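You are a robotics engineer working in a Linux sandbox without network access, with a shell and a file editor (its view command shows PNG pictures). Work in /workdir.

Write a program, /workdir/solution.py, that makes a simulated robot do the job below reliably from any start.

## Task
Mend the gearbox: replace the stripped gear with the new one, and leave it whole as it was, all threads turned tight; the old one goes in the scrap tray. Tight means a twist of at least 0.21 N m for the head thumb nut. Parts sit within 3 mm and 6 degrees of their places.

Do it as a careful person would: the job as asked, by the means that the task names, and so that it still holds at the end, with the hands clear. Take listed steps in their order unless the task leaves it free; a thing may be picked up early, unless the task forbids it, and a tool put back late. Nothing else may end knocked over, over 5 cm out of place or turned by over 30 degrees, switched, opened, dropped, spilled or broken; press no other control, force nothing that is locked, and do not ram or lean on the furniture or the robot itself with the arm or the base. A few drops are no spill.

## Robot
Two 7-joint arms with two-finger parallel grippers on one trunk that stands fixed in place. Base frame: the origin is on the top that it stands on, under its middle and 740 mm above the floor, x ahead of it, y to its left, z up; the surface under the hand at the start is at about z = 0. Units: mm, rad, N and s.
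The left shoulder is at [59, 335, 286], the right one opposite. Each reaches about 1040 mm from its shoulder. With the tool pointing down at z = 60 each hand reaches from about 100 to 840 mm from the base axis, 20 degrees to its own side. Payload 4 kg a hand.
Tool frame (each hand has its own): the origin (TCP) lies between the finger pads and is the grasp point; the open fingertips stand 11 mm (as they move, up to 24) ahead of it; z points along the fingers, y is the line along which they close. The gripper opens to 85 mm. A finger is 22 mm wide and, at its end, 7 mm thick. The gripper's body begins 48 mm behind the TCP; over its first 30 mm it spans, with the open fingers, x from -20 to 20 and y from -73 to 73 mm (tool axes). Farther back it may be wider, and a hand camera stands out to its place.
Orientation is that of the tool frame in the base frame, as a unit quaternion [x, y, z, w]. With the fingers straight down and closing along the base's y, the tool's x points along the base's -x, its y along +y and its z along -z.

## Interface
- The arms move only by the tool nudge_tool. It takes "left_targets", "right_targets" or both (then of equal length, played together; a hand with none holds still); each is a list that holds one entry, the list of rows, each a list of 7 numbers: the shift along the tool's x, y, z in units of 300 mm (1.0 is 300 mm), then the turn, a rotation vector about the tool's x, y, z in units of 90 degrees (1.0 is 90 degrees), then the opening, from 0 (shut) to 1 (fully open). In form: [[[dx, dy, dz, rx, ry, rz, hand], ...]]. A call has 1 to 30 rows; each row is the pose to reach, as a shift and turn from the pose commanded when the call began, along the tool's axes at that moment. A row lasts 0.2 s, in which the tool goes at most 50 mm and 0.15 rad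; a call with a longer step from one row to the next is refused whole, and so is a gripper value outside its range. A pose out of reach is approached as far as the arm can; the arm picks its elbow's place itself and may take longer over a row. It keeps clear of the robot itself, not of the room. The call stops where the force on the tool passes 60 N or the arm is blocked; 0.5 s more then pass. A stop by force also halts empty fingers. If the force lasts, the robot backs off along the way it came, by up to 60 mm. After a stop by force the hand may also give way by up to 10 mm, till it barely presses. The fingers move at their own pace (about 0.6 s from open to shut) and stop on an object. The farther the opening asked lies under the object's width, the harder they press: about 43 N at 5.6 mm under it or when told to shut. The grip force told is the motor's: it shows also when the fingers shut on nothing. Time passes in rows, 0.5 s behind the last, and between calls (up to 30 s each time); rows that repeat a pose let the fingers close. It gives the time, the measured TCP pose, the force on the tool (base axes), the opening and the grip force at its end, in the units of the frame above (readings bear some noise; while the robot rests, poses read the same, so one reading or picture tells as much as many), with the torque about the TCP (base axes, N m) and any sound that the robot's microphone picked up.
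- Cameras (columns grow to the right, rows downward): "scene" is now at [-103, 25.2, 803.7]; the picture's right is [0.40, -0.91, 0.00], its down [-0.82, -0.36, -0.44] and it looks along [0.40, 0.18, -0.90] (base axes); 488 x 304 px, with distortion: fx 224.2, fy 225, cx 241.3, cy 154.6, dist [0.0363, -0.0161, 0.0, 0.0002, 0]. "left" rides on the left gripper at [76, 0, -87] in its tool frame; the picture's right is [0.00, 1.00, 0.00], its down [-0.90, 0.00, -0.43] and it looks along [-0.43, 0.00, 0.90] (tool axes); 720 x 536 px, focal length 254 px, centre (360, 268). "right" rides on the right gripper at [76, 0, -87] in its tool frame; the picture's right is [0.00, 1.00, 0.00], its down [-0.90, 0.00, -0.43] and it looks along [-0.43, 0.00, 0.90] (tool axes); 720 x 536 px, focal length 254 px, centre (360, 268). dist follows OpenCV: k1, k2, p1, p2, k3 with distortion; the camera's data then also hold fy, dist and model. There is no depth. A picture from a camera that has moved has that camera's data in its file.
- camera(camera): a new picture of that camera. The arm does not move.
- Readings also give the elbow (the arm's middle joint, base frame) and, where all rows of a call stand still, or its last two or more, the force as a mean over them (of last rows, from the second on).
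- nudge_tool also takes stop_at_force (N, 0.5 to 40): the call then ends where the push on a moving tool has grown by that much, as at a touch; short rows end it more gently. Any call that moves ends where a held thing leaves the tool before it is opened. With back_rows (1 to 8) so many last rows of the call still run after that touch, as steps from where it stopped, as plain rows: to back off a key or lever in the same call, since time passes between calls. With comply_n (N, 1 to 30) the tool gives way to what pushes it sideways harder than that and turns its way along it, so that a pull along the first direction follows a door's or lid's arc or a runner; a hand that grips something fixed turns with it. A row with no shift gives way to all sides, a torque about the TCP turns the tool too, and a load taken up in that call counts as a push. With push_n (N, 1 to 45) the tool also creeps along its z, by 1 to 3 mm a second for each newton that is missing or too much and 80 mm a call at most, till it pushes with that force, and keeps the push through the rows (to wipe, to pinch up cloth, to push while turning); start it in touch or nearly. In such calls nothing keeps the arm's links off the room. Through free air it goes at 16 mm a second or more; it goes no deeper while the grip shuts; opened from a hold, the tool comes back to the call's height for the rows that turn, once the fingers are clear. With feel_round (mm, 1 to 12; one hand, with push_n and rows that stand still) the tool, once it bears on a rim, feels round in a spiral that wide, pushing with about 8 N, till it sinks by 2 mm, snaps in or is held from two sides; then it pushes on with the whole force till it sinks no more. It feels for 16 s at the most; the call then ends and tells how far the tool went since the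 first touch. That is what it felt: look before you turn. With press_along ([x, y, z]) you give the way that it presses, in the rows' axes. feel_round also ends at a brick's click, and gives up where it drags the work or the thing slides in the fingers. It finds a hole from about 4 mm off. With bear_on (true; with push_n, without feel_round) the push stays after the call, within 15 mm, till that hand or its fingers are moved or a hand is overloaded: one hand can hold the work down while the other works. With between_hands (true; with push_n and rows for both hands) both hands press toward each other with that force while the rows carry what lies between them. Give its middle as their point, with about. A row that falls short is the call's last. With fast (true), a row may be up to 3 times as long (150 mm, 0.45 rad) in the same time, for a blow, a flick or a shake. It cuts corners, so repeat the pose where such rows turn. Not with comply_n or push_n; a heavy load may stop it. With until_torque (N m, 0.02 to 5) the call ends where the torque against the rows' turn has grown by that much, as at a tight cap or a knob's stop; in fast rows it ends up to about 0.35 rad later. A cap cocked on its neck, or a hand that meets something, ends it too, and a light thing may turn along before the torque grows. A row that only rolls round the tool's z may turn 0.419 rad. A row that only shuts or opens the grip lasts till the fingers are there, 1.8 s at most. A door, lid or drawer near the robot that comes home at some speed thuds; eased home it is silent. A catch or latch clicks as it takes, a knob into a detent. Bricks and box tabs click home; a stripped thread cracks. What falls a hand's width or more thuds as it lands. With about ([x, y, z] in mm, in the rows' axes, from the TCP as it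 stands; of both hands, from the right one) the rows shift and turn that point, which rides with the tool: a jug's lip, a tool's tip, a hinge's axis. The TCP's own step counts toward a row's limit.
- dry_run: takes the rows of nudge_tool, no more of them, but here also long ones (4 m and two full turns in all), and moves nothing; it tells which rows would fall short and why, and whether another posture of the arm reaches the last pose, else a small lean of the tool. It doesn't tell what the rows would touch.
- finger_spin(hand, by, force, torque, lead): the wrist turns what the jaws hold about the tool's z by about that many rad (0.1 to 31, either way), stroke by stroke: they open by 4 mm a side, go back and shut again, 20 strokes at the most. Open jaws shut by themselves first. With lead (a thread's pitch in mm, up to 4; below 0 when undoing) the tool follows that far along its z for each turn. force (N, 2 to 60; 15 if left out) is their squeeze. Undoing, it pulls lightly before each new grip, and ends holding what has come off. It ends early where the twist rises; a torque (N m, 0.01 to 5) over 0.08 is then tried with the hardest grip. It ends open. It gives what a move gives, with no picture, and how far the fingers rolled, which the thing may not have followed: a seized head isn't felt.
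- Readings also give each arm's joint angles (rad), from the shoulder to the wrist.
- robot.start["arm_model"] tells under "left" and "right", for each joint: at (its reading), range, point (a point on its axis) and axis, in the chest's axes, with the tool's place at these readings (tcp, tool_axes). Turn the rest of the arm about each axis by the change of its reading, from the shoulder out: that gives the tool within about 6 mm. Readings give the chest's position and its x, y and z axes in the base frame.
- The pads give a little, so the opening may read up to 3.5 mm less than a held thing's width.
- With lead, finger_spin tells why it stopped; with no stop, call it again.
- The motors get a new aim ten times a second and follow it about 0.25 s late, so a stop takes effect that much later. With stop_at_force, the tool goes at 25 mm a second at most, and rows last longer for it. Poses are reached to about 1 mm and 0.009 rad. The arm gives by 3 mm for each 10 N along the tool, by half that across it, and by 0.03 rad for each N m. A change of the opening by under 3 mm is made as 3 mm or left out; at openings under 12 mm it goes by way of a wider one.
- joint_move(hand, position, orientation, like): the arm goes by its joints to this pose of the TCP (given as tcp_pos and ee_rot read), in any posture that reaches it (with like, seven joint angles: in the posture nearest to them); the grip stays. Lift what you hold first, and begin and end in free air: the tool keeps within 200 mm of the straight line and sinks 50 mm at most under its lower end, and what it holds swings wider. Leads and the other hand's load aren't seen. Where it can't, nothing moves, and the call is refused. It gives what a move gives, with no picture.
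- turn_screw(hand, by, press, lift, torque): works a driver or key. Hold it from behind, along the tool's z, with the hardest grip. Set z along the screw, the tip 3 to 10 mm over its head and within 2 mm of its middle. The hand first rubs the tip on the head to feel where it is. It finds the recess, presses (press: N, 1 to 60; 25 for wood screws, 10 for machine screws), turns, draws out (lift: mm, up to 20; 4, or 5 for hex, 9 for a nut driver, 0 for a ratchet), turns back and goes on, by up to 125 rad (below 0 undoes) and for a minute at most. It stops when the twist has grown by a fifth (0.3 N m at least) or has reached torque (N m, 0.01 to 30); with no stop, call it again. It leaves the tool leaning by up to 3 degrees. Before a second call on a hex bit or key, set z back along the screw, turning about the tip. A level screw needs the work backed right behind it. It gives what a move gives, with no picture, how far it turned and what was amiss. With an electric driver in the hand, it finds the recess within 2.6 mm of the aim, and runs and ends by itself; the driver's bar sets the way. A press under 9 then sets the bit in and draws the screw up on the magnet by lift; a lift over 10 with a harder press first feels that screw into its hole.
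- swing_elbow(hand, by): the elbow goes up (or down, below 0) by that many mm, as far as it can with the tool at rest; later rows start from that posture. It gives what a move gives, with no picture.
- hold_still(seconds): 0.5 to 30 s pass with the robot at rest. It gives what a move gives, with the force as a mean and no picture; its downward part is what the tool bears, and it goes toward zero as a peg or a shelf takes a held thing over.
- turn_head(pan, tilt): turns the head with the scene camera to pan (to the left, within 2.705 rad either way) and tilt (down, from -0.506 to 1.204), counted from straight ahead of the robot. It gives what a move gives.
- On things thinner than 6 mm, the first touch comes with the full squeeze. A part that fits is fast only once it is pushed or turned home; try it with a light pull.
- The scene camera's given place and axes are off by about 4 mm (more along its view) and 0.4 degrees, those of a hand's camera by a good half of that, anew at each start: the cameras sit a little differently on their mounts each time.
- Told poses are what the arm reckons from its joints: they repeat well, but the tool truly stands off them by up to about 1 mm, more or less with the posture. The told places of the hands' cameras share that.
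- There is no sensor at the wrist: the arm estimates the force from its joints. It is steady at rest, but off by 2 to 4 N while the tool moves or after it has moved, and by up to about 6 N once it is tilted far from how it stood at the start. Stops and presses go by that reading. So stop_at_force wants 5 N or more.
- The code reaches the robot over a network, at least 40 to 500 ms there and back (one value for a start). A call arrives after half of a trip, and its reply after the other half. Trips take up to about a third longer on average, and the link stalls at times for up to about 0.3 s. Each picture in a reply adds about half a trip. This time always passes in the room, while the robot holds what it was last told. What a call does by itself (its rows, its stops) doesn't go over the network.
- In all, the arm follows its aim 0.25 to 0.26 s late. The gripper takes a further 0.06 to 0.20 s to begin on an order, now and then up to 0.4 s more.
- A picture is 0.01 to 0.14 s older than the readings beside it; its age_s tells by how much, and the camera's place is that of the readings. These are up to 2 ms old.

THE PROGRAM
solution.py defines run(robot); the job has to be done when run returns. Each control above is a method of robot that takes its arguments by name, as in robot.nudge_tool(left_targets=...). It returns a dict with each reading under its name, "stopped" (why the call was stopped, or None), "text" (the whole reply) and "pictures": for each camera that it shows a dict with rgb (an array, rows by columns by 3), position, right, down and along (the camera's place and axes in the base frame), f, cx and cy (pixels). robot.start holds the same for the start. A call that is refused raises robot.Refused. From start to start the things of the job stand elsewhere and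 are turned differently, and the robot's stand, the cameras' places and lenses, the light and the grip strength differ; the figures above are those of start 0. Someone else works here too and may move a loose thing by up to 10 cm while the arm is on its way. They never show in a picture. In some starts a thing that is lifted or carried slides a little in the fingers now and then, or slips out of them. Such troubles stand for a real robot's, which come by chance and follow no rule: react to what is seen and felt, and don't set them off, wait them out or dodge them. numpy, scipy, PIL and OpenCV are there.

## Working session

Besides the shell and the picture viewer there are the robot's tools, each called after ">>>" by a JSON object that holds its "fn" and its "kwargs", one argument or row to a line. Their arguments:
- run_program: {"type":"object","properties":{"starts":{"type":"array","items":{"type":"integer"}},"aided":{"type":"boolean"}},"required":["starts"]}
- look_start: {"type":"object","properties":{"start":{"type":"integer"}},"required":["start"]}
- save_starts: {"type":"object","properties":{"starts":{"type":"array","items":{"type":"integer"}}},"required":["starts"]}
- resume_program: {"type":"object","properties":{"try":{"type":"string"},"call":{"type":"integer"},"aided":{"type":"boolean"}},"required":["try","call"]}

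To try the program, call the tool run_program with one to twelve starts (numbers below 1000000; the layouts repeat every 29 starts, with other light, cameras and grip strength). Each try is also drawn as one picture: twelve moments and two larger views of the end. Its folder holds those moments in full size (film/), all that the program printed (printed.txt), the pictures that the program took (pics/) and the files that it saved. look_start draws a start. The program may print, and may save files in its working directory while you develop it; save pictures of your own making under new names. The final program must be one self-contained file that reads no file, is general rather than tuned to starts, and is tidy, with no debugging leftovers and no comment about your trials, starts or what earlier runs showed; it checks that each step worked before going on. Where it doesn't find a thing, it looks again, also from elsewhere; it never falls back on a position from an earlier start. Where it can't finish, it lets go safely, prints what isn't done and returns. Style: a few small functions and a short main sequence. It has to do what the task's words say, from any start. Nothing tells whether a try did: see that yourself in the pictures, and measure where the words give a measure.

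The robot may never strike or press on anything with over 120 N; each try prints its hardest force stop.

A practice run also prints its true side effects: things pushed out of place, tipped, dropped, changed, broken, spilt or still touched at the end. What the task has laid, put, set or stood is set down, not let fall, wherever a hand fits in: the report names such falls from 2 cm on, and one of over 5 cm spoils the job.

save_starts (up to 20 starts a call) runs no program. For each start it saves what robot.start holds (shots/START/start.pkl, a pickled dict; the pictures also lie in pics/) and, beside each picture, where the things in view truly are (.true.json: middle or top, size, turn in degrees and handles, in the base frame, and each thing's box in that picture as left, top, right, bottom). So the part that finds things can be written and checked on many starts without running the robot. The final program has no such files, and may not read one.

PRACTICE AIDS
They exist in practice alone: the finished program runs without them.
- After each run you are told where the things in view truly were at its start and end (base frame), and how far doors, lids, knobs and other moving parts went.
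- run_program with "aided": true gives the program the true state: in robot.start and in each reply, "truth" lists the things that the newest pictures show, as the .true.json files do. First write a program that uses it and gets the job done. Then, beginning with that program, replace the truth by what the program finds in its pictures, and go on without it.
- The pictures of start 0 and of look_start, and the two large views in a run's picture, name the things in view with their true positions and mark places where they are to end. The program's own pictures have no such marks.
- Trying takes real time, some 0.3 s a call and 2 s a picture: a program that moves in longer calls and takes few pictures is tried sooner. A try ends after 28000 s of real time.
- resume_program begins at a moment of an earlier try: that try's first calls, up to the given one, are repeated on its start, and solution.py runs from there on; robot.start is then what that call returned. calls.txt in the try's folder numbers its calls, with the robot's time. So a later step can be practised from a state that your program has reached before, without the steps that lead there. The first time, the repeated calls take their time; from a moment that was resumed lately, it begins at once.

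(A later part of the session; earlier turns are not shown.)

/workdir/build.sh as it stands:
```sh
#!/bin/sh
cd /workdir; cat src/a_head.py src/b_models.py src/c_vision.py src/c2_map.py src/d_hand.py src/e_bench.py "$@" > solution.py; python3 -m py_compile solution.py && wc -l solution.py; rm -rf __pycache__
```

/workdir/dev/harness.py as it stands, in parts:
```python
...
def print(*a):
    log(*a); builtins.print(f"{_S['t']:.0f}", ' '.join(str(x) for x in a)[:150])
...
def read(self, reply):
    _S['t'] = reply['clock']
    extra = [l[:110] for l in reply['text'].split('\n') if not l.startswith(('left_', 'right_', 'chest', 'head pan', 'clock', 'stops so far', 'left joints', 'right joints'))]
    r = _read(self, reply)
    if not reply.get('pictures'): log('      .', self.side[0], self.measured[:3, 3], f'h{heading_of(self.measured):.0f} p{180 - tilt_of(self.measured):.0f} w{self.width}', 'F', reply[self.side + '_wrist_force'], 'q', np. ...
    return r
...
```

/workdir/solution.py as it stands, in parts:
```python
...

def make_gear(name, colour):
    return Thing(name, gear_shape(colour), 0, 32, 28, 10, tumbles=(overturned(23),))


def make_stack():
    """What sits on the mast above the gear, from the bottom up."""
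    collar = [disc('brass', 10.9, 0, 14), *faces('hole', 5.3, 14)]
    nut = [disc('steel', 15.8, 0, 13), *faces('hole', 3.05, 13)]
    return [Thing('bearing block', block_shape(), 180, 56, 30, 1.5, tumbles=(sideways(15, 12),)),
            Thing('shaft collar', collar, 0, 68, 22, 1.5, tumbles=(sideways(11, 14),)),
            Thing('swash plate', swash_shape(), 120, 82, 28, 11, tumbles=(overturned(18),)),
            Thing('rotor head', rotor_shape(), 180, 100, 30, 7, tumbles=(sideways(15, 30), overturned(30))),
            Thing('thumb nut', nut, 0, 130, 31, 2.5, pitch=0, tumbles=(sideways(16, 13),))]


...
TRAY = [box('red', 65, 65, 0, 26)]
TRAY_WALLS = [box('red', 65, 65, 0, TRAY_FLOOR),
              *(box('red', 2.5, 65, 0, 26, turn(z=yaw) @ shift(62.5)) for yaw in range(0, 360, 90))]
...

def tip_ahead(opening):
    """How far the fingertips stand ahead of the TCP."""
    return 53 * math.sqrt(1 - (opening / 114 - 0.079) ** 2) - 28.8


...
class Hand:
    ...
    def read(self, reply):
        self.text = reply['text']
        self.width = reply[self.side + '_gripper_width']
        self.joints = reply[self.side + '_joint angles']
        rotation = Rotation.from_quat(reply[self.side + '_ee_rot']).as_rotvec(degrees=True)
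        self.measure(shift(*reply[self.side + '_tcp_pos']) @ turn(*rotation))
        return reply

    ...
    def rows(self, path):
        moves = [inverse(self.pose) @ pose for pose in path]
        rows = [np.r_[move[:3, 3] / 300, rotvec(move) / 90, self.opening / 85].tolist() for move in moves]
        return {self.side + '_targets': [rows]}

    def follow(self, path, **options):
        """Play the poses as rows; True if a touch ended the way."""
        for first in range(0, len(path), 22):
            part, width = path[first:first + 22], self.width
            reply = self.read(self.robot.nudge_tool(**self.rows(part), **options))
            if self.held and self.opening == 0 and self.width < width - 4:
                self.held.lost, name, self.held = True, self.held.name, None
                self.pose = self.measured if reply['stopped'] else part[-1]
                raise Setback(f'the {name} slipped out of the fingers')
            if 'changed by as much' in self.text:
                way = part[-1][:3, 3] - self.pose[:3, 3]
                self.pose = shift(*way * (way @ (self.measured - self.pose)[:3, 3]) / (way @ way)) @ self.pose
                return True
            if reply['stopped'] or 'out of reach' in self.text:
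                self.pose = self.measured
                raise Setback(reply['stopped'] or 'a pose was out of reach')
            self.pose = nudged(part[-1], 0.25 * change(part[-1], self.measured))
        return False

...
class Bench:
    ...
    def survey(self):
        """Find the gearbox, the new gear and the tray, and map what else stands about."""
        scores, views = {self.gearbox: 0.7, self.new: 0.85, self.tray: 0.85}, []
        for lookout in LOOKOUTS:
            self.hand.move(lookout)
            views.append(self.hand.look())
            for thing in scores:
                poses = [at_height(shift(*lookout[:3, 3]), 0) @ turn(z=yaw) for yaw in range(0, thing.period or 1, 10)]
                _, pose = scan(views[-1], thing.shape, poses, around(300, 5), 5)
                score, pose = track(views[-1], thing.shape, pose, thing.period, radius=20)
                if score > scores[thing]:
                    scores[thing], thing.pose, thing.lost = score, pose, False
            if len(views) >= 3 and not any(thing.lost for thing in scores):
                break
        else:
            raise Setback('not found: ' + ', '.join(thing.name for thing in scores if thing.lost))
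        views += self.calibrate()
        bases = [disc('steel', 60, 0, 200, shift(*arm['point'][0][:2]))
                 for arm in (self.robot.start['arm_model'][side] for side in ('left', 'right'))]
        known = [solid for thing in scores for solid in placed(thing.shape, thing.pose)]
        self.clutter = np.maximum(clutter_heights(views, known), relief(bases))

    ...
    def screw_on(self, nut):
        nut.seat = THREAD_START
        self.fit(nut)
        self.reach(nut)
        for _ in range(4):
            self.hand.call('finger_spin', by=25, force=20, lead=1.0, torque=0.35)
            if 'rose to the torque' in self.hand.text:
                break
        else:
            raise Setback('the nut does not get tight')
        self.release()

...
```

>>> {"fn": "run_program", "kwargs": {
  "starts": [29,30,37,39,43,44,45,49,50,53,55,57],
  "aided": true
}}

```text
start 29: the program ran to its end; ended at 35 s after 16 calls; force stops 0; side effects: none; picture: runs/020_start29/film.png
truly, at the start (base frame, mm): new gear middle [142.0, -9.0, 12.0], turned 178.0 degrees; bearing block middle [315.0, -90.0, 62.0], turned -90.0 degrees; swash plate middle [310.0, -90.0, 91.0], turned -90.0 degrees; rotor head middle [315.0, -90.0, 115.0], turned -90.0 degrees; head thumb nut middle [315.0, -90.0, 136.0], turned -90.0 degrees; stripped gear middle [315.0, -90.0, 44.0], turned -90.0 degrees; scrap tray top [265.0, 282.0, 4.0], turned 164.0 degrees; leaflet middle [548.0, -24.0, 133.0], turned -90.0 degrees; blue tool box lid middle [623.0, -445.0, 270.0], turned to -0.0 degrees (shut 0.0, open 100.0); tail rotor middle [620.0, 125.0, 541.0], turned to -0.0 degrees (shut 0.0, open 360.0); scrap tray middle [265.0, 282.0, 13.0], turned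 164.0 degrees; blue tool box middle [631.0, -448.0, 115.0], turned 65.0 degrees; folded orange t-shirt middle [320.0, -473.0, 31.0], turned -89.0 degrees; folded orange t-shirt middle [328.0, -468.0, 10.0], turned -91.0 degrees
truly, at the end (base frame, mm): new gear middle [142.0, -9.0, 12.0], turned 178.0 degrees; bearing block middle [315.0, -90.0, 62.0], turned -90.0 degrees; swash plate middle [310.0, -90.0, 91.0], turned -90.0 degrees; rotor head middle [315.0, -90.0, 115.0], turned -90.0 degrees; head thumb nut middle [315.0, -90.0, 136.0], turned -90.0 degrees; stripped gear middle [315.0, -90.0, 44.0], turned -90.0 degrees; scrap tray top [265.0, 282.0, 4.0], turned 164.0 degrees; leaflet middle [548.0, -24.0, 133.0], turned -90.0 degrees; blue tool box lid middle [623.0, -445.0, 270.0], turned to -0.0 degrees (shut 0.0, open 100.0); folded orange t-shirt middle [320.0, -473.0, 31.0], turned -89.0 degrees; scrap tray middle [265.0, 282.0, 13.0], turned 164.0 degrees; folded orange t-shirt middle [328.0, -468.0, 10.0], turned -91.0 degrees; blue tool box middle [631.0, -448.0, 115.0], turned 65.0 degrees
truly, parts that move: blue tool box lid turns from 0 (shut) to 100 (open) degrees: -0 at the start, -0 to -0 on the way, -0 at the end; tail rotor turns from 0 (shut) to 360 (open) degrees: -0 at the start, -0 to -0 on the way, -0 at the end
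Traceback (most recent call last):
  File "solution.py", line 978, in run
    try: _run(robot)
         ~~~~^^^^^^^
  File "solution.py", line 903, in run
    bench.attempt(bench.survey)
    ~~~~~~~~~~~~~^^^^^^^^^^^^^^
  File "solution.py", line 886, in attempt
    return step(*things)
  File "solution.py", line 966, in g
    if name == 'survey': log('   box', _p(self.gearbox.pose), 'mount', change(np.eye(4), self.mount))
                                                                                         ^^^^^^^^^^
AttributeError: 'Bench' object has no attribute 'mount'

start 30: the program ran to its end; ended at 33 s after 16 calls; force stops 0; side effects: none; picture: runs/020_start30/film.png
truly, at the start (base frame, mm): new gear middle [116.0, 78.0, 12.0], turned -72.0 degrees; bearing block middle [265.0, -140.0, 62.0], turned -90.0 degrees; swash plate middle [260.0, -140.0, 91.0], turned -90.0 degrees; rotor head middle [265.0, -140.0, 115.0], turned -90.0 degrees; head thumb nut middle [265.0, -140.0, 136.0], turned -90.0 degrees; stripped gear middle [265.0, -140.0, 44.0], turned -90.0 degrees; scrap tray top [221.0, 270.0, 4.0], turned -95.0 degrees; tail rotor middle [570.0, 75.0, 541.0], turned to -0.0 degrees (shut 0.0, open 360.0); leaflet middle [503.0, -84.0, 133.0], turned -82.0 degrees; scrap tray middle [221.0, 270.0, 13.0], turned -95.0 degrees; blue tool box lid middle [573.0, -495.0, 270.0], turned to -0.0 degrees (shut 0.0, open 100.0)
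truly, at the end (base frame, mm): new gear middle [116.0, 78.0, 12.0], turned -72.0 degrees; bearing block middle [265.0, -140.0, 62.0], turned -90.0 degrees; swash plate middle [260.0, -140.0, 91.0], turned -90.0 degrees; rotor head middle [265.0, -140.0, 115.0], turned -90.0 degrees; head thumb nut middle [265.0, -140.0, 136.0], turned -90.0 degrees; stripped gear middle [265.0, -140.0, 44.0], turned -90.0 degrees; scrap tray top [221.0, 270.0, 4.0], turned -95.0 degrees; leaflet middle [503.0, -84.0, 133.0], turned -82.0 degrees; blue tool box lid middle [573.0, -495.0, 270.0], turned to -0.0 degrees (shut 0.0, open 100.0); folded orange t-shirt middle [270.0, -523.0, 31.0], turned -89.0 degrees; blue tool box middle [581.0, -498.0, 115.0], turned 65.0 degrees; folded orange t-shirt middle [279.0, -518.0, 10.0], turned -91.0 degrees
truly, parts that move: tail rotor turns from 0 (shut) to 360 (open) degrees: -0 at the start, -0 to -0 on the way, -0 at the end; blue tool box lid turns from 0 (shut) to 100 (open) degrees: -0 at the start, -0 to -0 on the way, -0 at the end
Traceback (most recent call last):
  File "solution.py", line 978, in run
    try: _run(robot)
         ~~~~^^^^^^^
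  File "solution.py", line 903, in run
    bench.attempt(bench.survey)
    ~~~~~~~~~~~~~^^^^^^^^^^^^^^
  File "solution.py", line 886, in attempt
    return step(*things)
  File "solution.py", line 966, in g
    if name == 'survey': log('   box', _p(self.gearbox.pose), 'mount', change(np.eye(4), self.mount))
                                                                                         ^^^^^^^^^^
AttributeError: 'Bench' object has no attribute 'mount'

start 37: the program ran to its end; ended at 34 s after 16 calls; force stops 0; side effects: none; picture: runs/020_start37/film.png
truly, at the start (base frame, mm): new gear middle [234.0, 67.0, 12.0], turned 27.0 degrees; bearing block middle [265.0, -140.0, 62.0], turned -90.0 degrees; swash plate middle [260.0, -140.0, 91.0], turned -90.0 degrees; rotor head middle [265.0, -140.0, 115.0], turned -90.0 degrees; head thumb nut middle [265.0, -140.0, 136.0], turned -90.0 degrees; stripped gear middle [265.0, -140.0, 44.0], turned -90.0 degrees; scrap tray top [257.0, 293.0, 4.0], turned -110.0 degrees; leaflet middle [544.0, -92.0, 133.0], turned -96.0 degrees; scrap tray middle [257.0, 293.0, 13.0], turned -110.0 degrees; blue tool box lid middle [573.0, -495.0, 270.0], turned to -0.0 degrees (shut 0.0, open 100.0)
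truly, at the end (base frame, mm): new gear middle [234.0, 67.0, 12.0], turned 27.0 degrees; bearing block middle [265.0, -140.0, 62.0], turned -90.0 degrees; swash plate middle [260.0, -140.0, 91.0], turned -90.0 degrees; rotor head middle [265.0, -140.0, 115.0], turned -90.0 degrees; head thumb nut middle [265.0, -140.0, 136.0], turned -90.0 degrees; stripped gear middle [265.0, -140.0, 44.0], turned -90.0 degrees; scrap tray top [257.0, 293.0, 4.0], turned -110.0 degrees; blue tool box lid middle [573.0, -495.0, 270.0], turned to -0.0 degrees (shut 0.0, open 100.0); leaflet middle [544.0, -92.0, 133.0], turned -96.0 degrees; folded orange t-shirt middle [270.0, -523.0, 31.0], turned -89.0 degrees; blue tool box middle [581.0, -498.0, 115.0], turned 65.0 degrees; folded orange t-shirt middle [278.0, -518.0, 10.0], turned -91.0 degrees
truly, parts that move: blue tool box lid turns from 0 (shut) to 100 (open) degrees: -0 at the start, -0 to -0 on the way, -0 at the end
Traceback (most recent call last):
  File "solution.py", line 978, in run
    try: _run(robot)
         ~~~~^^^^^^^
  File "solution.py", line 903, in run
    bench.attempt(bench.survey)
    ~~~~~~~~~~~~~^^^^^^^^^^^^^^
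  File "solution.py", line 886, in attempt
    return step(*things)
  File "solution.py", line 966, in g
    if name == 'survey': log('   box', _p(self.gearbox.pose), 'mount', change(np.eye(4), self.mount))
                                                                                         ^^^^^^^^^^
AttributeError: 'Bench' object has no attribute 'mount'

start 39: the program ran to its end; ended at 37 s after 16 calls; force stops 0; side effects: none; picture: runs/020_start39/film.png
truly, at the start (base frame, mm): new gear middle [245.0, 86.0, 12.0], turned 96.0 degrees; bearing block middle [315.0, -90.0, 62.0], turned -90.0 degrees; swash plate middle [310.0, -90.0, 91.0], turned -90.0 degrees; rotor head middle [315.0, -90.0, 115.0], turned -90.0 degrees; head thumb nut middle [315.0, -90.0, 136.0], turned -90.0 degrees; stripped gear middle [315.0, -90.0, 44.0], turned -90.0 degrees; scrap tray top [299.0, 307.0, 4.0], turned 41.0 degrees; tail rotor middle [620.0, 124.0, 541.0], turned to -0.0 degrees (shut 0.0, open 360.0); leaflet middle [530.0, -13.0, 133.0], turned -84.0 degrees; scrap tray middle [299.0, 307.0, 13.0], turned 41.0 degrees; blue tool box lid middle [623.0, -445.0, 270.0], turned to -0.0 degrees (shut 0.0, open 100.0)
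truly, at the end (base frame, mm): new gear middle [245.0, 86.0, 12.0], turned 96.0 degrees; bearing block middle [315.0, -90.0, 62.0], turned -90.0 degrees; swash plate middle [310.0, -90.0, 91.0], turned -90.0 degrees; rotor head middle [315.0, -90.0, 115.0], turned -90.0 degrees; head thumb nut middle [315.0, -90.0, 136.0], turned -90.0 degrees; stripped gear middle [315.0, -90.0, 44.0], turned -90.0 degrees; scrap tray top [299.0, 307.0, 4.0], turned 41.0 degrees; leaflet middle [530.0, -13.0, 133.0], turned -84.0 degrees; blue tool box lid middle [623.0, -445.0, 270.0], turned to -0.0 degrees (shut 0.0, open 100.0); folded orange t-shirt middle [320.0, -473.0, 31.0], turned -89.0 degrees; folded orange t-shirt middle [328.0, -468.0, 10.0], turned -91.0 degrees; scrap tray middle [299.0, 307.0, 13.0], turned 41.0 degrees; blue tool box middle [631.0, -448.0, 115.0], turned 65.0 degrees
truly, parts that move: tail rotor turns from 0 (shut) to 360 (open) degrees: -0 at the start, -0 to -0 on the way, -0 at the end; blue tool box lid turns from 0 (shut) to 100 (open) degrees: -0 at the start, -0 to -0 on the way, -0 at the end
Traceback (most recent call last):
  File "solution.py", line 978, in run
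    try: _run(robot)
         ~~~~^^^^^^^
  File "solution.py", line 903, in run
    bench.attempt(bench.survey)
    ~~~~~~~~~~~~~^^^^^^^^^^^^^^
  File "solution.py", line 886, in attempt
    return step(*things)
  File "solution.py", line 966, in g
    if name == 'survey': log('   box', _p(self.gearbox.pose), 'mount', change(np.eye(4), self.mount))
                                                                                         ^^^^^^^^^^
AttributeError: 'Bench' object has no attribute 'mount'

start 43: the program ran to its end; ended at 33 s after 16 calls; force stops 0; side effects: none; picture: runs/020_start43/film.png
truly, at the start (base frame, mm): new gear middle [161.0, -18.0, 12.0], turned 36.0 degrees; bearing block middle [315.0, -90.0, 62.0], turned -90.0 degrees; swash plate middle [310.0, -90.0, 91.0], turned -90.0 degrees; rotor head middle [315.0, -90.0, 115.0], turned -90.0 degrees; head thumb nut middle [315.0, -90.0, 136.0], turned -90.0 degrees; stripped gear middle [315.0, -90.0, 44.0], turned -90.0 degrees; scrap tray top [205.0, 278.0, 4.0], turned -85.0 degrees; leaflet middle [548.0, -28.0, 133.0], turned -99.0 degrees; blue tool box lid middle [623.0, -445.0, 270.0], turned to -0.0 degrees (shut 0.0, open 100.0); scrap tray middle [205.0, 278.0, 13.0], turned -85.0 degrees
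truly, at the end (base frame, mm): new gear middle [161.0, -18.0, 12.0], turned 36.0 degrees; bearing block middle [315.0, -90.0, 62.0], turned -90.0 degrees; swash plate middle [310.0, -90.0, 91.0], turned -90.0 degrees; rotor head middle [315.0, -90.0, 115.0], turned -90.0 degrees; head thumb nut middle [315.0, -90.0, 136.0], turned -90.0 degrees; stripped gear middle [315.0, -90.0, 44.0], turned -90.0 degrees; scrap tray top [205.0, 278.0, 4.0], turned -85.0 degrees; leaflet middle [548.0, -28.0, 133.0], turned -99.0 degrees; blue tool box lid middle [623.0, -445.0, 270.0], turned to -0.0 degrees (shut 0.0, open 100.0); folded orange t-shirt middle [320.0, -473.0, 31.0], turned -89.0 degrees; folded orange t-shirt middle [328.0, -468.0, 10.0], turned -91.0 degrees; scrap tray middle [205.0, 278.0, 13.0], turned -85.0 degrees; blue tool box middle [631.0, -448.0, 115.0], turned 65.0 degrees
truly, parts that move: blue tool box lid turns from 0 (shut) to 100 (open) degrees: -0 at the start, -0 to -0 on the way, -0 at the end
Traceback (most recent call last):
  File "solution.py", line 978, in run
    try: _run(robot)
         ~~~~^^^^^^^
  File "solution.py", line 903, in run
    bench.attempt(bench.survey)
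    ~~~~~~~~~~~~~^^^^^^^^^^^^^^
  File "solution.py", line 886, in attempt
    return step(*things)
  File "solution.py", line 966, in g
    if name == 'survey': log('   box', _p(self.gearbox.pose), 'mount', change(np.eye(4), self.mount))
                                                                                         ^^^^^^^^^^
AttributeError: 'Bench' object has no attribute 'mount'

start 44: the program ran to its end; ended at 33 s after 16 calls; force stops 0; side effects: none; picture: runs/020_start44/film.png
truly, at the start (base frame, mm): new gear middle [141.0, 48.0, 12.0], turned 8.0 degrees; bearing block middle [265.0, -140.0, 62.0], turned -90.0 degrees; swash plate middle [260.0, -140.0, 91.0], turned -90.0 degrees; rotor head middle [265.0, -140.0, 115.0], turned -90.0 degrees; head thumb nut middle [265.0, -140.0, 136.0], turned -90.0 degrees; stripped gear middle [265.0, -140.0, 44.0], turned -90.0 degrees; scrap tray top [341.0, 256.0, 4.0], turned -108.0 degrees; blue tool box lid middle [573.0, -495.0, 270.0], turned to -0.0 degrees (shut 0.0, open 100.0); blue tool box middle [581.0, -498.0, 115.0], turned 65.0 degrees; leaflet middle [480.0, -64.0, 133.0], turned -99.0 degrees; scrap tray middle [341.0, 256.0, 13.0], turned -108.0 degrees; folded orange t-shirt middle [270.0, -523.0, 31.0], turned -89.0 degrees; folded orange t-shirt middle [279.0, -518.0, 10.0], turned -91.0 degrees
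truly, at the end (base frame, mm): new gear middle [141.0, 48.0, 12.0], turned 8.0 degrees; bearing block middle [265.0, -140.0, 62.0], turned -90.0 degrees; swash plate middle [260.0, -140.0, 91.0], turned -90.0 degrees; rotor head middle [265.0, -140.0, 115.0], turned -90.0 degrees; head thumb nut middle [265.0, -140.0, 136.0], turned -90.0 degrees; stripped gear middle [265.0, -140.0, 44.0], turned -90.0 degrees; scrap tray top [341.0, 256.0, 4.0], turned -108.0 degrees; leaflet middle [480.0, -64.0, 133.0], turned -99.0 degrees; blue tool box lid middle [573.0, -495.0, 270.0], turned to -0.0 degrees (shut 0.0, open 100.0); folded orange t-shirt middle [270.0, -523.0, 31.0], turned -89.0 degrees; blue tool box middle [581.0, -498.0, 115.0], turned 65.0 degrees; folded orange t-shirt middle [279.0, -518.0, 10.0], turned -91.0 degrees; scrap tray middle [341.0, 256.0, 13.0], turned -108.0 degrees
truly, parts that move: blue tool box lid turns from 0 (shut) to 100 (open) degrees: -0 at the start, -0 to -0 on the way, -0 at the end
Traceback (most recent call last):
  File "solution.py", line 978, in run
    try: _run(robot)
         ~~~~^^^^^^^
  File "solution.py", line 903, in run
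    bench.attempt(bench.survey)
    ~~~~~~~~~~~~~^^^^^^^^^^^^^^
  File "solution.py", line 886, in attempt
    return step(*things)
  File "solution.py", line 966, in g
    if name == 'survey': log('   box', _p(self.gearbox.pose), 'mount', change(np.eye(4), self.mount))
                                                                                         ^^^^^^^^^^
AttributeError: 'Bench' object has no attribute 'mount'

start 45: the program ran to its end; ended at 31 s after 16 calls; force stops 0; side effects: none; picture: runs/020_start45/film.png
truly, at the start (base frame, mm): new gear middle [116.0, 214.0, 12.0], turned -145.0 degrees; bearing block middle [265.0, -140.0, 62.0], turned -90.0 degrees; swash plate middle [260.0, -140.0, 91.0], turned -90.0 degrees; rotor head middle [265.0, -140.0, 115.0], turned -90.0 degrees; head thumb nut middle [265.0, -140.0, 136.0], turned -90.0 degrees; stripped gear middle [265.0, -140.0, 44.0], turned -90.0 degrees; scrap tray top [167.0, 49.0, 4.0], turned -165.0 degrees; blue tool box lid middle [573.0, -495.0, 270.0], turned to -0.0 degrees (shut 0.0, open 100.0); leaflet middle [519.0, -25.0, 133.0], turned -97.0 degrees; blue tool box middle [581.0, -498.0, 115.0], turned 65.0 degrees
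truly, at the end (base frame, mm): new gear middle [116.0, 214.0, 12.0], turned -145.0 degrees; bearing block middle [265.0, -140.0, 62.0], turned -90.0 degrees; swash plate middle [260.0, -140.0, 91.0], turned -90.0 degrees; rotor head middle [265.0, -140.0, 115.0], turned -90.0 degrees; head thumb nut middle [265.0, -140.0, 136.0], turned -90.0 degrees; stripped gear middle [265.0, -140.0, 44.0], turned -90.0 degrees; scrap tray top [167.0, 49.0, 4.0], turned -165.0 degrees; scrap tray middle [167.0, 49.0, 13.0], turned -165.0 degrees; blue tool box lid middle [573.0, -495.0, 270.0], turned to -0.0 degrees (shut 0.0, open 100.0); leaflet middle [519.0, -25.0, 133.0], turned -97.0 degrees; folded orange t-shirt middle [270.0, -523.0, 31.0], turned -89.0 degrees; blue tool box middle [581.0, -498.0, 115.0], turned 65.0 degrees; folded orange t-shirt middle [279.0, -518.0, 10.0], turned -91.0 degrees
truly, parts that move: blue tool box lid turns from 0 (shut) to 100 (open) degrees: -0 at the start, -0 to -0 on the way, -0 at the end
Traceback (most recent call last):
  File "solution.py", line 978, in run
    try: _run(robot)
         ~~~~^^^^^^^
  File "solution.py", line 903, in run
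    bench.attempt(bench.survey)
    ~~~~~~~~~~~~~^^^^^^^^^^^^^^
  File "solution.py", line 886, in attempt
    return step(*things)
  File "solution.py", line 966, in g
    if name == 'survey': log('   box', _p(self.gearbox.pose), 'mount', change(np.eye(4), self.mount))
                                                                                         ^^^^^^^^^^
AttributeError: 'Bench' object has no attribute 'mount'

start 49: the program ran to its end; ended at 33 s after 16 calls; force stops 0; side effects: none; picture: runs/020_start49/film.png
truly, at the start (base frame, mm): new gear middle [249.0, 116.0, 12.0], turned -177.0 degrees; bearing block middle [315.0, -140.0, 62.0], turned -90.0 degrees; swash plate middle [310.0, -140.0, 91.0], turned -90.0 degrees; rotor head middle [315.0, -140.0, 115.0], turned -90.0 degrees; head thumb nut middle [315.0, -140.0, 136.0], turned -90.0 degrees; stripped gear middle [315.0, -140.0, 44.0], turned -90.0 degrees; scrap tray top [409.0, 270.0, 4.0], turned -105.0 degrees; leaflet middle [548.0, -50.0, 133.0], turned -80.0 degrees; blue tool box lid middle [623.0, -495.0, 270.0], turned to -0.0 degrees (shut 0.0, open 100.0); scrap tray middle [409.0, 270.0, 13.0], turned -105.0 degrees
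truly, at the end (base frame, mm): new gear middle [249.0, 116.0, 12.0], turned -177.0 degrees; bearing block middle [315.0, -140.0, 62.0], turned -90.0 degrees; swash plate middle [310.0, -140.0, 91.0], turned -90.0 degrees; rotor head middle [315.0, -140.0, 115.0], turned -90.0 degrees; head thumb nut middle [315.0, -140.0, 136.0], turned -90.0 degrees; stripped gear middle [315.0, -140.0, 44.0], turned -90.0 degrees; scrap tray top [409.0, 270.0, 4.0], turned -105.0 degrees; leaflet middle [548.0, -50.0, 133.0], turned -80.0 degrees; blue tool box lid middle [623.0, -495.0, 270.0], turned to -0.0 degrees (shut 0.0, open 100.0); folded orange t-shirt middle [320.0, -523.0, 31.0], turned -89.0 degrees; folded orange t-shirt middle [329.0, -518.0, 10.0], turned -91.0 degrees; blue tool box middle [631.0, -498.0, 115.0], turned 65.0 degrees
truly, parts that move: blue tool box lid turns from 0 (shut) to 100 (open) degrees: -0 at the start, -0 to -0 on the way, -0 at the end
Traceback (most recent call last):
  File "solution.py", line 978, in run
    try: _run(robot)
         ~~~~^^^^^^^
  File "solution.py", line 903, in run
    bench.attempt(bench.survey)
    ~~~~~~~~~~~~~^^^^^^^^^^^^^^
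  File "solution.py", line 886, in attempt
    return step(*things)
  File "solution.py", line 966, in g
    if name == 'survey': log('   box', _p(self.gearbox.pose), 'mount', change(np.eye(4), self.mount))
                                                                                         ^^^^^^^^^^
AttributeError: 'Bench' object has no attribute 'mount'

start 50: the program ran to its end; ended at 40 s after 16 calls; force stops 0; side effects: none; picture: runs/020_start50/film.png
truly, at the start (base frame, mm): new gear middle [231.0, 13.0, 12.0], turned 25.0 degrees; bearing block middle [265.0, -140.0, 62.0], turned -90.0 degrees; swash plate middle [260.0, -140.0, 91.0], turned -90.0 degrees; rotor head middle [265.0, -140.0, 115.0], turned -90.0 degrees; head thumb nut middle [265.0, -140.0, 136.0], turned -90.0 degrees; stripped gear middle [265.0, -140.0, 44.0], turned -90.0 degrees; scrap tray top [201.0, 181.0, 4.0], turned -172.0 degrees; blue tool box lid middle [573.0, -495.0, 270.0], turned to -0.0 degrees (shut 0.0, open 100.0); leaflet middle [549.0, -15.0, 133.0], turned -95.0 degrees; blue tool box middle [581.0, -498.0, 115.0], turned 65.0 degrees; folded orange t-shirt middle [270.0, -523.0, 31.0], turned -89.0 degrees; folded orange t-shirt middle [279.0, -518.0, 10.0], turned -91.0 degrees
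truly, at the end (base frame, mm): new gear middle [231.0, 13.0, 12.0], turned 25.0 degrees; bearing block middle [265.0, -140.0, 62.0], turned -90.0 degrees; swash plate middle [260.0, -140.0, 91.0], turned -90.0 degrees; rotor head middle [265.0, -140.0, 115.0], turned -90.0 degrees; head thumb nut middle [265.0, -140.0, 136.0], turned -90.0 degrees; stripped gear middle [265.0, -140.0, 44.0], turned -90.0 degrees; scrap tray top [201.0, 181.0, 4.0], turned -172.0 degrees; blue tool box lid middle [573.0, -495.0, 270.0], turned to -0.0 degrees (shut 0.0, open 100.0); leaflet middle [549.0, -15.0, 133.0], turned -95.0 degrees; scrap tray middle [201.0, 181.0, 13.0], turned -172.0 degrees; folded orange t-shirt middle [270.0, -523.0, 31.0], turned -89.0 degrees; blue tool box middle [581.0, -498.0, 115.0], turned 65.0 degrees; folded orange t-shirt middle [279.0, -518.0, 10.0], turned -91.0 degrees
truly, parts that move: blue tool box lid turns from 0 (shut) to 100 (open) degrees: -0 at the start, -0 to -0 on the way, -0 at the end
Traceback (most recent call last):
  File "solution.py", line 978, in run
    try: _run(robot)
         ~~~~^^^^^^^
  File "solution.py", line 903, in run
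    bench.attempt(bench.survey)
    ~~~~~~~~~~~~~^^^^^^^^^^^^^^
  File "solution.py", line 886, in attempt
    return step(*things)
  File "solution.py", line 966, in g
    if name == 'survey': log('   box', _p(self.gearbox.pose), 'mount', change(np.eye(4), self.mount))
                                                                                         ^^^^^^^^^^
AttributeError: 'Bench' object has no attribute 'mount'

start 53: the program ran to its end; ended at 42 s after 16 calls; force stops 0; side effects: none; picture: runs/020_start53/film.png
truly, at the start (base frame, mm): new gear middle [396.0, 221.0, 12.0], turned -137.0 degrees; bearing block middle [315.0, -90.0, 62.0], turned -90.0 degrees; swash plate middle [310.0, -90.0, 91.0], turned -90.0 degrees; rotor head middle [315.0, -90.0, 115.0], turned -90.0 degrees; head thumb nut middle [315.0, -90.0, 136.0], turned -90.0 degrees; stripped gear middle [315.0, -90.0, 44.0], turned -90.0 degrees; scrap tray top [219.0, 294.0, 4.0], turned -102.0 degrees; leaflet middle [585.0, 52.0, 133.0], turned -92.0 degrees; scrap tray middle [219.0, 294.0, 13.0], turned -102.0 degrees
truly, at the end (base frame, mm): new gear middle [396.0, 221.0, 12.0], turned -137.0 degrees; bearing block middle [315.0, -90.0, 62.0], turned -90.0 degrees; swash plate middle [310.0, -90.0, 91.0], turned -90.0 degrees; rotor head middle [315.0, -90.0, 115.0], turned -90.0 degrees; head thumb nut middle [315.0, -90.0, 136.0], turned -90.0 degrees; stripped gear middle [315.0, -90.0, 44.0], turned -90.0 degrees; scrap tray top [219.0, 294.0, 4.0], turned -102.0 degrees; leaflet middle [585.0, 52.0, 133.0], turned -92.0 degrees; blue tool box lid middle [623.0, -445.0, 270.0], turned to -0.0 degrees (shut 0.0, open 100.0);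 folded orange t-shirt middle [320.0, -473.0, 31.0], turned -89.0 degrees; folded orange t-shirt middle [328.0, -468.0, 10.0], turned -91.0 degrees; scrap tray middle [219.0, 294.0, 13.0], turned -102.0 degrees; blue tool box middle [631.0, -448.0, 115.0], turned 65.0 degrees
truly, parts that move: blue tool box lid turns from 0 (shut) to 100 (open) degrees: -0 at the start, -0 to -0 on the way, -0 at the end
Traceback (most recent call last):
  File "solution.py", line 978, in run
    try: _run(robot)
         ~~~~^^^^^^^
  File "solution.py", line 903, in run
    bench.attempt(bench.survey)
    ~~~~~~~~~~~~~^^^^^^^^^^^^^^
  File "solution.py", line 886, in attempt
    return step(*things)
  File "solution.py", line 966, in g
    if name == 'survey': log('   box', _p(self.gearbox.pose), 'mount', change(np.eye(4), self.mount))
                                                                                         ^^^^^^^^^^
AttributeError: 'Bench' object has no attribute 'mount'

start 55: the program ran to its end; ended at 34 s after 16 calls; force stops 0; side effects: none; picture: runs/020_start55/film.png
truly, at the start (base frame, mm): new gear middle [212.0, 100.0, 12.0], turned -27.0 degrees; bearing block middle [265.0, -140.0, 62.0], turned -90.0 degrees; swash plate middle [260.0, -140.0, 91.0], turned -90.0 degrees; rotor head middle [265.0, -140.0, 115.0], turned -90.0 degrees; head thumb nut middle [265.0, -140.0, 136.0], turned -90.0 degrees; stripped gear middle [265.0, -140.0, 44.0], turned -90.0 degrees; scrap tray top [251.0, 309.0, 4.0], turned -86.0 degrees; leaflet middle [498.0, -43.0, 133.0], turned -90.0 degrees; scrap tray middle [251.0, 309.0, 13.0], turned -86.0 degrees; blue tool box lid middle [573.0, -495.0, 270.0], turned to -0.0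 degrees (shut 0.0, open 100.0)
truly, at the end (base frame, mm): new gear middle [212.0, 100.0, 12.0], turned -27.0 degrees; bearing block middle [265.0, -140.0, 62.0], turned -90.0 degrees; swash plate middle [260.0, -140.0, 91.0], turned -90.0 degrees; rotor head middle [265.0, -140.0, 115.0], turned -90.0 degrees; head thumb nut middle [265.0, -140.0, 136.0], turned -90.0 degrees; stripped gear middle [265.0, -140.0, 44.0], turned -90.0 degrees; scrap tray top [251.0, 309.0, 4.0], turned -86.0 degrees; leaflet middle [498.0, -43.0, 133.0], turned -90.0 degrees; blue tool box lid middle [573.0, -495.0, 270.0], turned to -0.0 degrees (shut 0.0, open 100.0); folded orange t-shirt middle [270.0, -523.0, 31.0], turned -89.0 degrees; blue tool box middle [581.0, -498.0, 115.0], turned 65.0 degrees; folded orange t-shirt middle [278.0, -518.0, 10.0], turned -91.0 degrees
truly, parts that move: blue tool box lid turns from 0 (shut) to 100 (open) degrees: -0 at the start, -0 to -0 on the way, -0 at the end
Traceback (most recent call last):
  File "solution.py", line 978, in run
    try: _run(robot)
         ~~~~^^^^^^^
  File "solution.py", line 903, in run
    bench.attempt(bench.survey)
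    ~~~~~~~~~~~~~^^^^^^^^^^^^^^
  File "solution.py", line 886, in attempt
    return step(*things)
  File "solution.py", line 966, in g
    if name == 'survey': log('   box', _p(self.gearbox.pose), 'mount', change(np.eye(4), self.mount))
                                                                                         ^^^^^^^^^^
AttributeError: 'Bench' object has no attribute 'mount'

start 57: the program ran to its end; ended at 36 s after 16 calls; force stops 0; side effects: none; picture: runs/020_start57/film.png
truly, at the start (base frame, mm): new gear middle [293.0, 164.0, 12.0], turned 117.0 degrees; bearing block middle [315.0, -90.0, 62.0], turned -90.0 degrees; swash plate middle [310.0, -90.0, 91.0], turned -90.0 degrees; rotor head middle [315.0, -90.0, 115.0], turned -90.0 degrees; head thumb nut middle [315.0, -90.0, 136.0], turned -90.0 degrees; stripped gear middle [315.0, -90.0, 44.0], turned -90.0 degrees; scrap tray top [347.0, 352.0, 4.0], turned -86.0 degrees; leaflet middle [516.0, 8.0, 133.0], turned -82.0 degrees; tail rotor middle [620.0, 125.0, 541.0], turned to -0.0 degrees (shut 0.0, open 360.0); blue tool box lid middle [623.0, -445.0, 270.0], turned to -0.0 degrees (shut 0.0, open 100.0); scrap tray middle [347.0, 352.0, 13.0], turned -86.0 degrees; blue tool box middle [631.0, -448.0, 115.0], turned 65.0 degrees
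truly, at the end (base frame, mm): new gear middle [293.0, 164.0, 12.0], turned 117.0 degrees; bearing block middle [315.0, -90.0, 62.0], turned -90.0 degrees; swash plate middle [310.0, -90.0, 91.0], turned -90.0 degrees; rotor head middle [315.0, -90.0, 115.0], turned -90.0 degrees; head thumb nut middle [315.0, -90.0, 136.0], turned -90.0 degrees; stripped gear middle [315.0, -90.0, 44.0], turned -90.0 degrees; scrap tray top [347.0, 352.0, 4.0], turned -86.0 degrees; leaflet middle [516.0, 8.0, 133.0], turned -82.0 degrees; blue tool box lid middle [623.0, -445.0, 270.0], turned to -0.0 degrees (shut 0.0, open 100.0); folded orange t-shirt middle [320.0, -473.0, 31.0], turned -89.0 degrees; folded orange t-shirt middle [328.0, -468.0, 10.0], turned -91.0 degrees; blue tool box middle [631.0, -448.0, 115.0], turned 65.0 degrees
truly, parts that move: tail rotor turns from 0 (shut) to 360 (open) degrees: -0 at the start, -0 to -0 on the way, -0 at the end; blue tool box lid turns from 0 (shut) to 100 (open) degrees: -0 at the start, -0 to -0 on the way, -0 at the end
Traceback (most recent call last):
  File "solution.py", line 978, in run
    try: _run(robot)
         ~~~~^^^^^^^
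  File "solution.py", line 903, in run
    bench.attempt(bench.survey)
    ~~~~~~~~~~~~~^^^^^^^^^^^^^^
  File "solution.py", line 886, in attempt
    return step(*things)
  File "solution.py", line 966, in g
    if name == 'survey': log('   box', _p(self.gearbox.pose), 'mount', change(np.eye(4), self.mount))
                                                                                         ^^^^^^^^^^
AttributeError: 'Bench' object has no attribute 'mount'
```

```bash
cd /workdir; sed -i 's/change(np.eye(4), self.mount))/change(np.eye(4), self.hand.mount))/' dev/harness.py; ./build.sh dev/harness.py
cat > dev/mock.py <<'E'
"""Kinematic stand-in for smoke tests only."""
import sys,os,pickle,numpy as np,cv2
from scipy.spatial.transform import Rotation
S={}; exec(compile(open('/workdir/solution.py').read(),'solution.py','exec'),S) if (os.makedirs('/tmp/mock',exist_ok=True) or os.chdir('/tmp/mock') or 1) else 0
shift,turn,apply,inverse,placed,tilt_of,apart=(S[k] for k in 'shift turn apply inverse placed tilt_of apart'.split())
RGB=dict(red=(190,25,20),green=(70,170,90),blue=(10,40,140),brass=(210,165,55),tan=(205,185,150),black=(18,18,20),steel=(165,167,170),hole=(40,40,40))
CAM=np.eye(4); CAM[:3]=np.array([[0,1,0],[-0.902,0,-0.4317],[-0.4317,0,0.902],[76,0,-87]]).T
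class Refused(Exception): pass
class Mock:
    Refused=Refused
    def __init__(s,events=()):
        s.T=dict(left=shift(420,190,330)@S['tool'](0),right=shift(420,-190,380)@S['tool'](0)); s.w=dict(left=85.,right=85.); s.t=0; s.held={}; s.spins=0; s.events=list(events)
        s.M=shift(315,-90)@turn(z=-90); s.tray=shift(265,282)@turn(z=20)
        s.P=[S['make_gear']('stripped gear','tan'),*S['make_stack'](),S['make_gear']('new gear','green')]
        for p in s.P: p.pose=s.M@shift(z=p.seat)
        s.P[-1].pose=shift(200,80); s.P[5].seat=136
        s.start=s.reply(); s.start['pictures']={k:s.pic(k) for k in s.T}; s.start['arm_model']={k:dict(point=[[60,y,-128]]) for k,y in(('left',330),('right',-330))}
    def reply(s,text='',stopped=None):
        r=dict(text=text,stopped=stopped,clock=s.t,pictures={})
        for k,T in s.T.items():
            r.update({k+'_tcp_pos':T[:3,3].round(1).tolist(),k+'_ee_rot':Rotation.from_matrix(T[:3,:3]).as_quat().tolist(),k+'_gripper_width':s.w[k],k+'_wrist_force':[0,0,0],k+'_joint angles':[0]*6+[np.radians(S['wrap'](110-S['heading_of'](T)))]})
        return r
    def pic(s,k):
        C=s.T[k]@CAM; im=np.full((1072,1440,3),215,np.uint8); sol=placed(S['FRAME'],s.M)+placed(S['TRAY_WALLS'],s.tray)+[S['box']('black',100,200,0,1,shift(520,0)),S['box']('brass',100,100,0,20,shift(320,-470))]
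        for p in s.P: sol+=[(c,v) for c,v in placed(p.shape,p.pose) if np.ptp(v[:,2])>0.01 or v[0,2]>apply(p.pose,S['cloud'](p.shape))[:,2].mean()]
        for c,v in sorted(sol,key=lambda x:round(x[1][:,2].max(),2))+placed(S['jaws'](s.w[k]),s.T[k]):
            q=apply(inverse(C),v)
            if q[:,2].max()>1: S['fill'](im,(q[:,:2]/np.maximum(q[:,2:],1)*254.2+[360,268])*2-0.5,RGB[c])
        return dict(rgb=cv2.resize(im,(720,536),interpolation=cv2.INTER_AREA),right=C[:3,0],down=C[:3,1],along=C[:3,2],position=C[:3,3],f=254.2,cx=360.,cy=268.)
    def camera(s,camera): return dict(pictures={camera:s.pic(camera)})
    def floor(s,p): return p.seat if apart(p.pose,s.M)<1.6 else 142 if apart(p.pose,s.M)<10 else 4 if apart(p.pose,s.tray)<30 else 0
    def low(s,p): return min(v[:,2].min() for c,v in placed(p.shape,p.pose))
    def setw(s,k,w):
        if k in s.held:
            if w<s.w[k]+1: return
            p,_=s.held.pop(k)
            if not any(q is p for q,_ in s.held.values()):
                if s.low(p)-s.floor(p)>6: print('MOCK: dropped',p.name,s.low(p))
                if tilt_of(p.pose)<20: p.pose=shift(*p.pose[:2,3],s.floor(p))@turn(z=S['yaw_of'](p.pose))
        elif w<s.w[k]:
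            tip=s.T[k][:3,3]; c=[]
            for p in s.P:
                q=apply(inverse(s.T[k]),np.concatenate([v for c_,v in placed(p.shape,p.pose)]+[apply(p.pose,S['cloud'](p.shape,2))])); q=q[(abs(q[:,0])<11)&(q[:,2]<S['tip_ahead'](p.width))&(q[:,2]>-15)&(abs(q[:,1])<s.w[k]/2+1)]
                if len(q)>5: c.append((p.pose[2,3],p,np.ptp(q[:,1])))
            if c:
                _,p,ww=max(c,key=lambda x:x[0]); ww=p.width if abs((inverse(p.pose)@s.T[k])[2,2])>0.5 and (inverse(p.pose)@s.T[k])[2,2]<0 else ww
                if w<ww: s.held[k]=p,inverse(s.T[k])@p.pose; s.w[k]=ww; return
        s.w[k]=w
    def nudge_tool(s,stop_at_force=None,**kw):
        k='left' if 'left_targets' in kw else 'right'; rows=kw[k+'_targets'][0]; T0=s.T[k]; assert 1<=len(rows)<=30; last=T0
        for r in rows:
            T=T0@shift(*np.array(r[:3])*300)@turn(*np.array(r[3:6])*90); d=S['change'](last,T); last=T; s.t+=0.2
            if np.linalg.norm(d[:3])>50 or np.linalg.norm(d[3:])>8.59 or not 0<=r[6]<=1: raise AssertionError(('row',d,r))
            s.T[k]=T; s.setw(k,r[6]*85)
            if k in s.held:
                p,o=s.held[k]; p.pose=T@o; g=s.floor(p)-s.low(p)
                if g>0 and d[2]<0 and stop_at_force: s.T[k]=shift(z=g)@T; p.pose=s.T[k]@o; return s.reply('changed by as much','force')
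                for e in s.events:
                    if e[0]==p.name and e[1](p,s):
                        s.events.remove(e); del s.held[k]; s.w[k]=0; p.pose=e[2](p,s); print('MOCK: slip',p.name); return s.reply('left the tool','the held thing left the tool')
        s.t+=0.5; return s.reply()
    def dry_run(s,**kw): return dict(text='every row is in reach')
    def hold_still(s,seconds): return s.reply()
    def joint_move(s,hand,position,orientation,like=None):
        s.T[hand]=shift(*position)@turn(*Rotation.from_quat(orientation).as_rotvec(degrees=True))
        if hand in s.held: s.held[hand][0].pose=s.T[hand]@s.held[hand][1]
        return s.reply()
    def finger_spin(s,hand,by,force,lead,torque=None):
        s.spins+=1; n=s.P[5]; dz=shift(z=-2*np.sign(by)); s.T[hand]=dz@s.T[hand]; n.pose=dz@n.pose
        if s.spins%3: return s.reply('fingers rolled: 15.7')|{'fingers rolled':15.7}
        if by<0: s.setw(hand,0)
        return s.reply('fingers rolled: 6.5\n'+('it has come off its thread and is still held' if by<0 else 'rose to the torque'))|{'fingers rolled':6.5}
def drop(name,way=None,d=130):
    return name,lambda p,s:apart(p.pose,s.M)>d,lambda p,s:shift(200,-250)@turn(z=40)@(np.eye(4) if way is None else p.tumbles[way])
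if __name__=='__main__':
    m=Mock(eval(sys.argv[1]) if len(sys.argv)>1 else ()); S['run'](m)
    print('t',round(m.t),[(p.name[:6],S['change'](m.M@shift(z=p.seat),p.pose).round(0).tolist()) for p in m.P])
E
time python3 dev/mock.py 2>&1 | tail -20
```

```text
981 solution.py
319 The gearbox is mended.
t 321 [('stripp', [-50.0, 372.0, -28.0, 0.0, 0.0, -0.0]), ('bearin', [-0.0, -0.0, 0.0, 0.0, 0.0, 0.0]), ('shaft ', [-0.0, -0.0, 0.0, 0.0, 0.0, -0.0]), ('swash ', [-0.0, -0.0, 0.0, 0.0, 0.0, -0.0]), ('rotor ', [-0.0, -0.0, 0.0, 0.0, 0.0, 0.0]), ('thumb ', [0.0, 0.0, -6.0, 0.0, 0.0, 0.0]), ('new ge', [-0.0, -0.0, 0.0, 0.0, 0.0, 90.0])]
real	0m11.975s
user	0m11.391s
sys	0m0.756s
```

```bash
cd /workdir && ls && ls runs | tail -5 && wc -l src/*.py && cat build.sh
```

```text
a.txt
b.txt
build.sh
dev
l.png
m.png
old
pics
runs
shots
solution.py
src
start0
tab.py
020_start49
020_start50
020_start53
020_start55
020_start57
   73 src/a_head.py
  117 src/b_models.py
   48 src/c2_map.py
  175 src/c_vision.py
  155 src/d_hand.py
  346 src/e_bench.py
  914 total
#!/bin/sh
cd /workdir; cat src/a_head.py src/b_models.py src/c_vision.py src/c2_map.py src/d_hand.py src/e_bench.py "$@" > solution.py; python3 -m py_compile solution.py && wc -l solution.py; rm -rf __pycache__
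```

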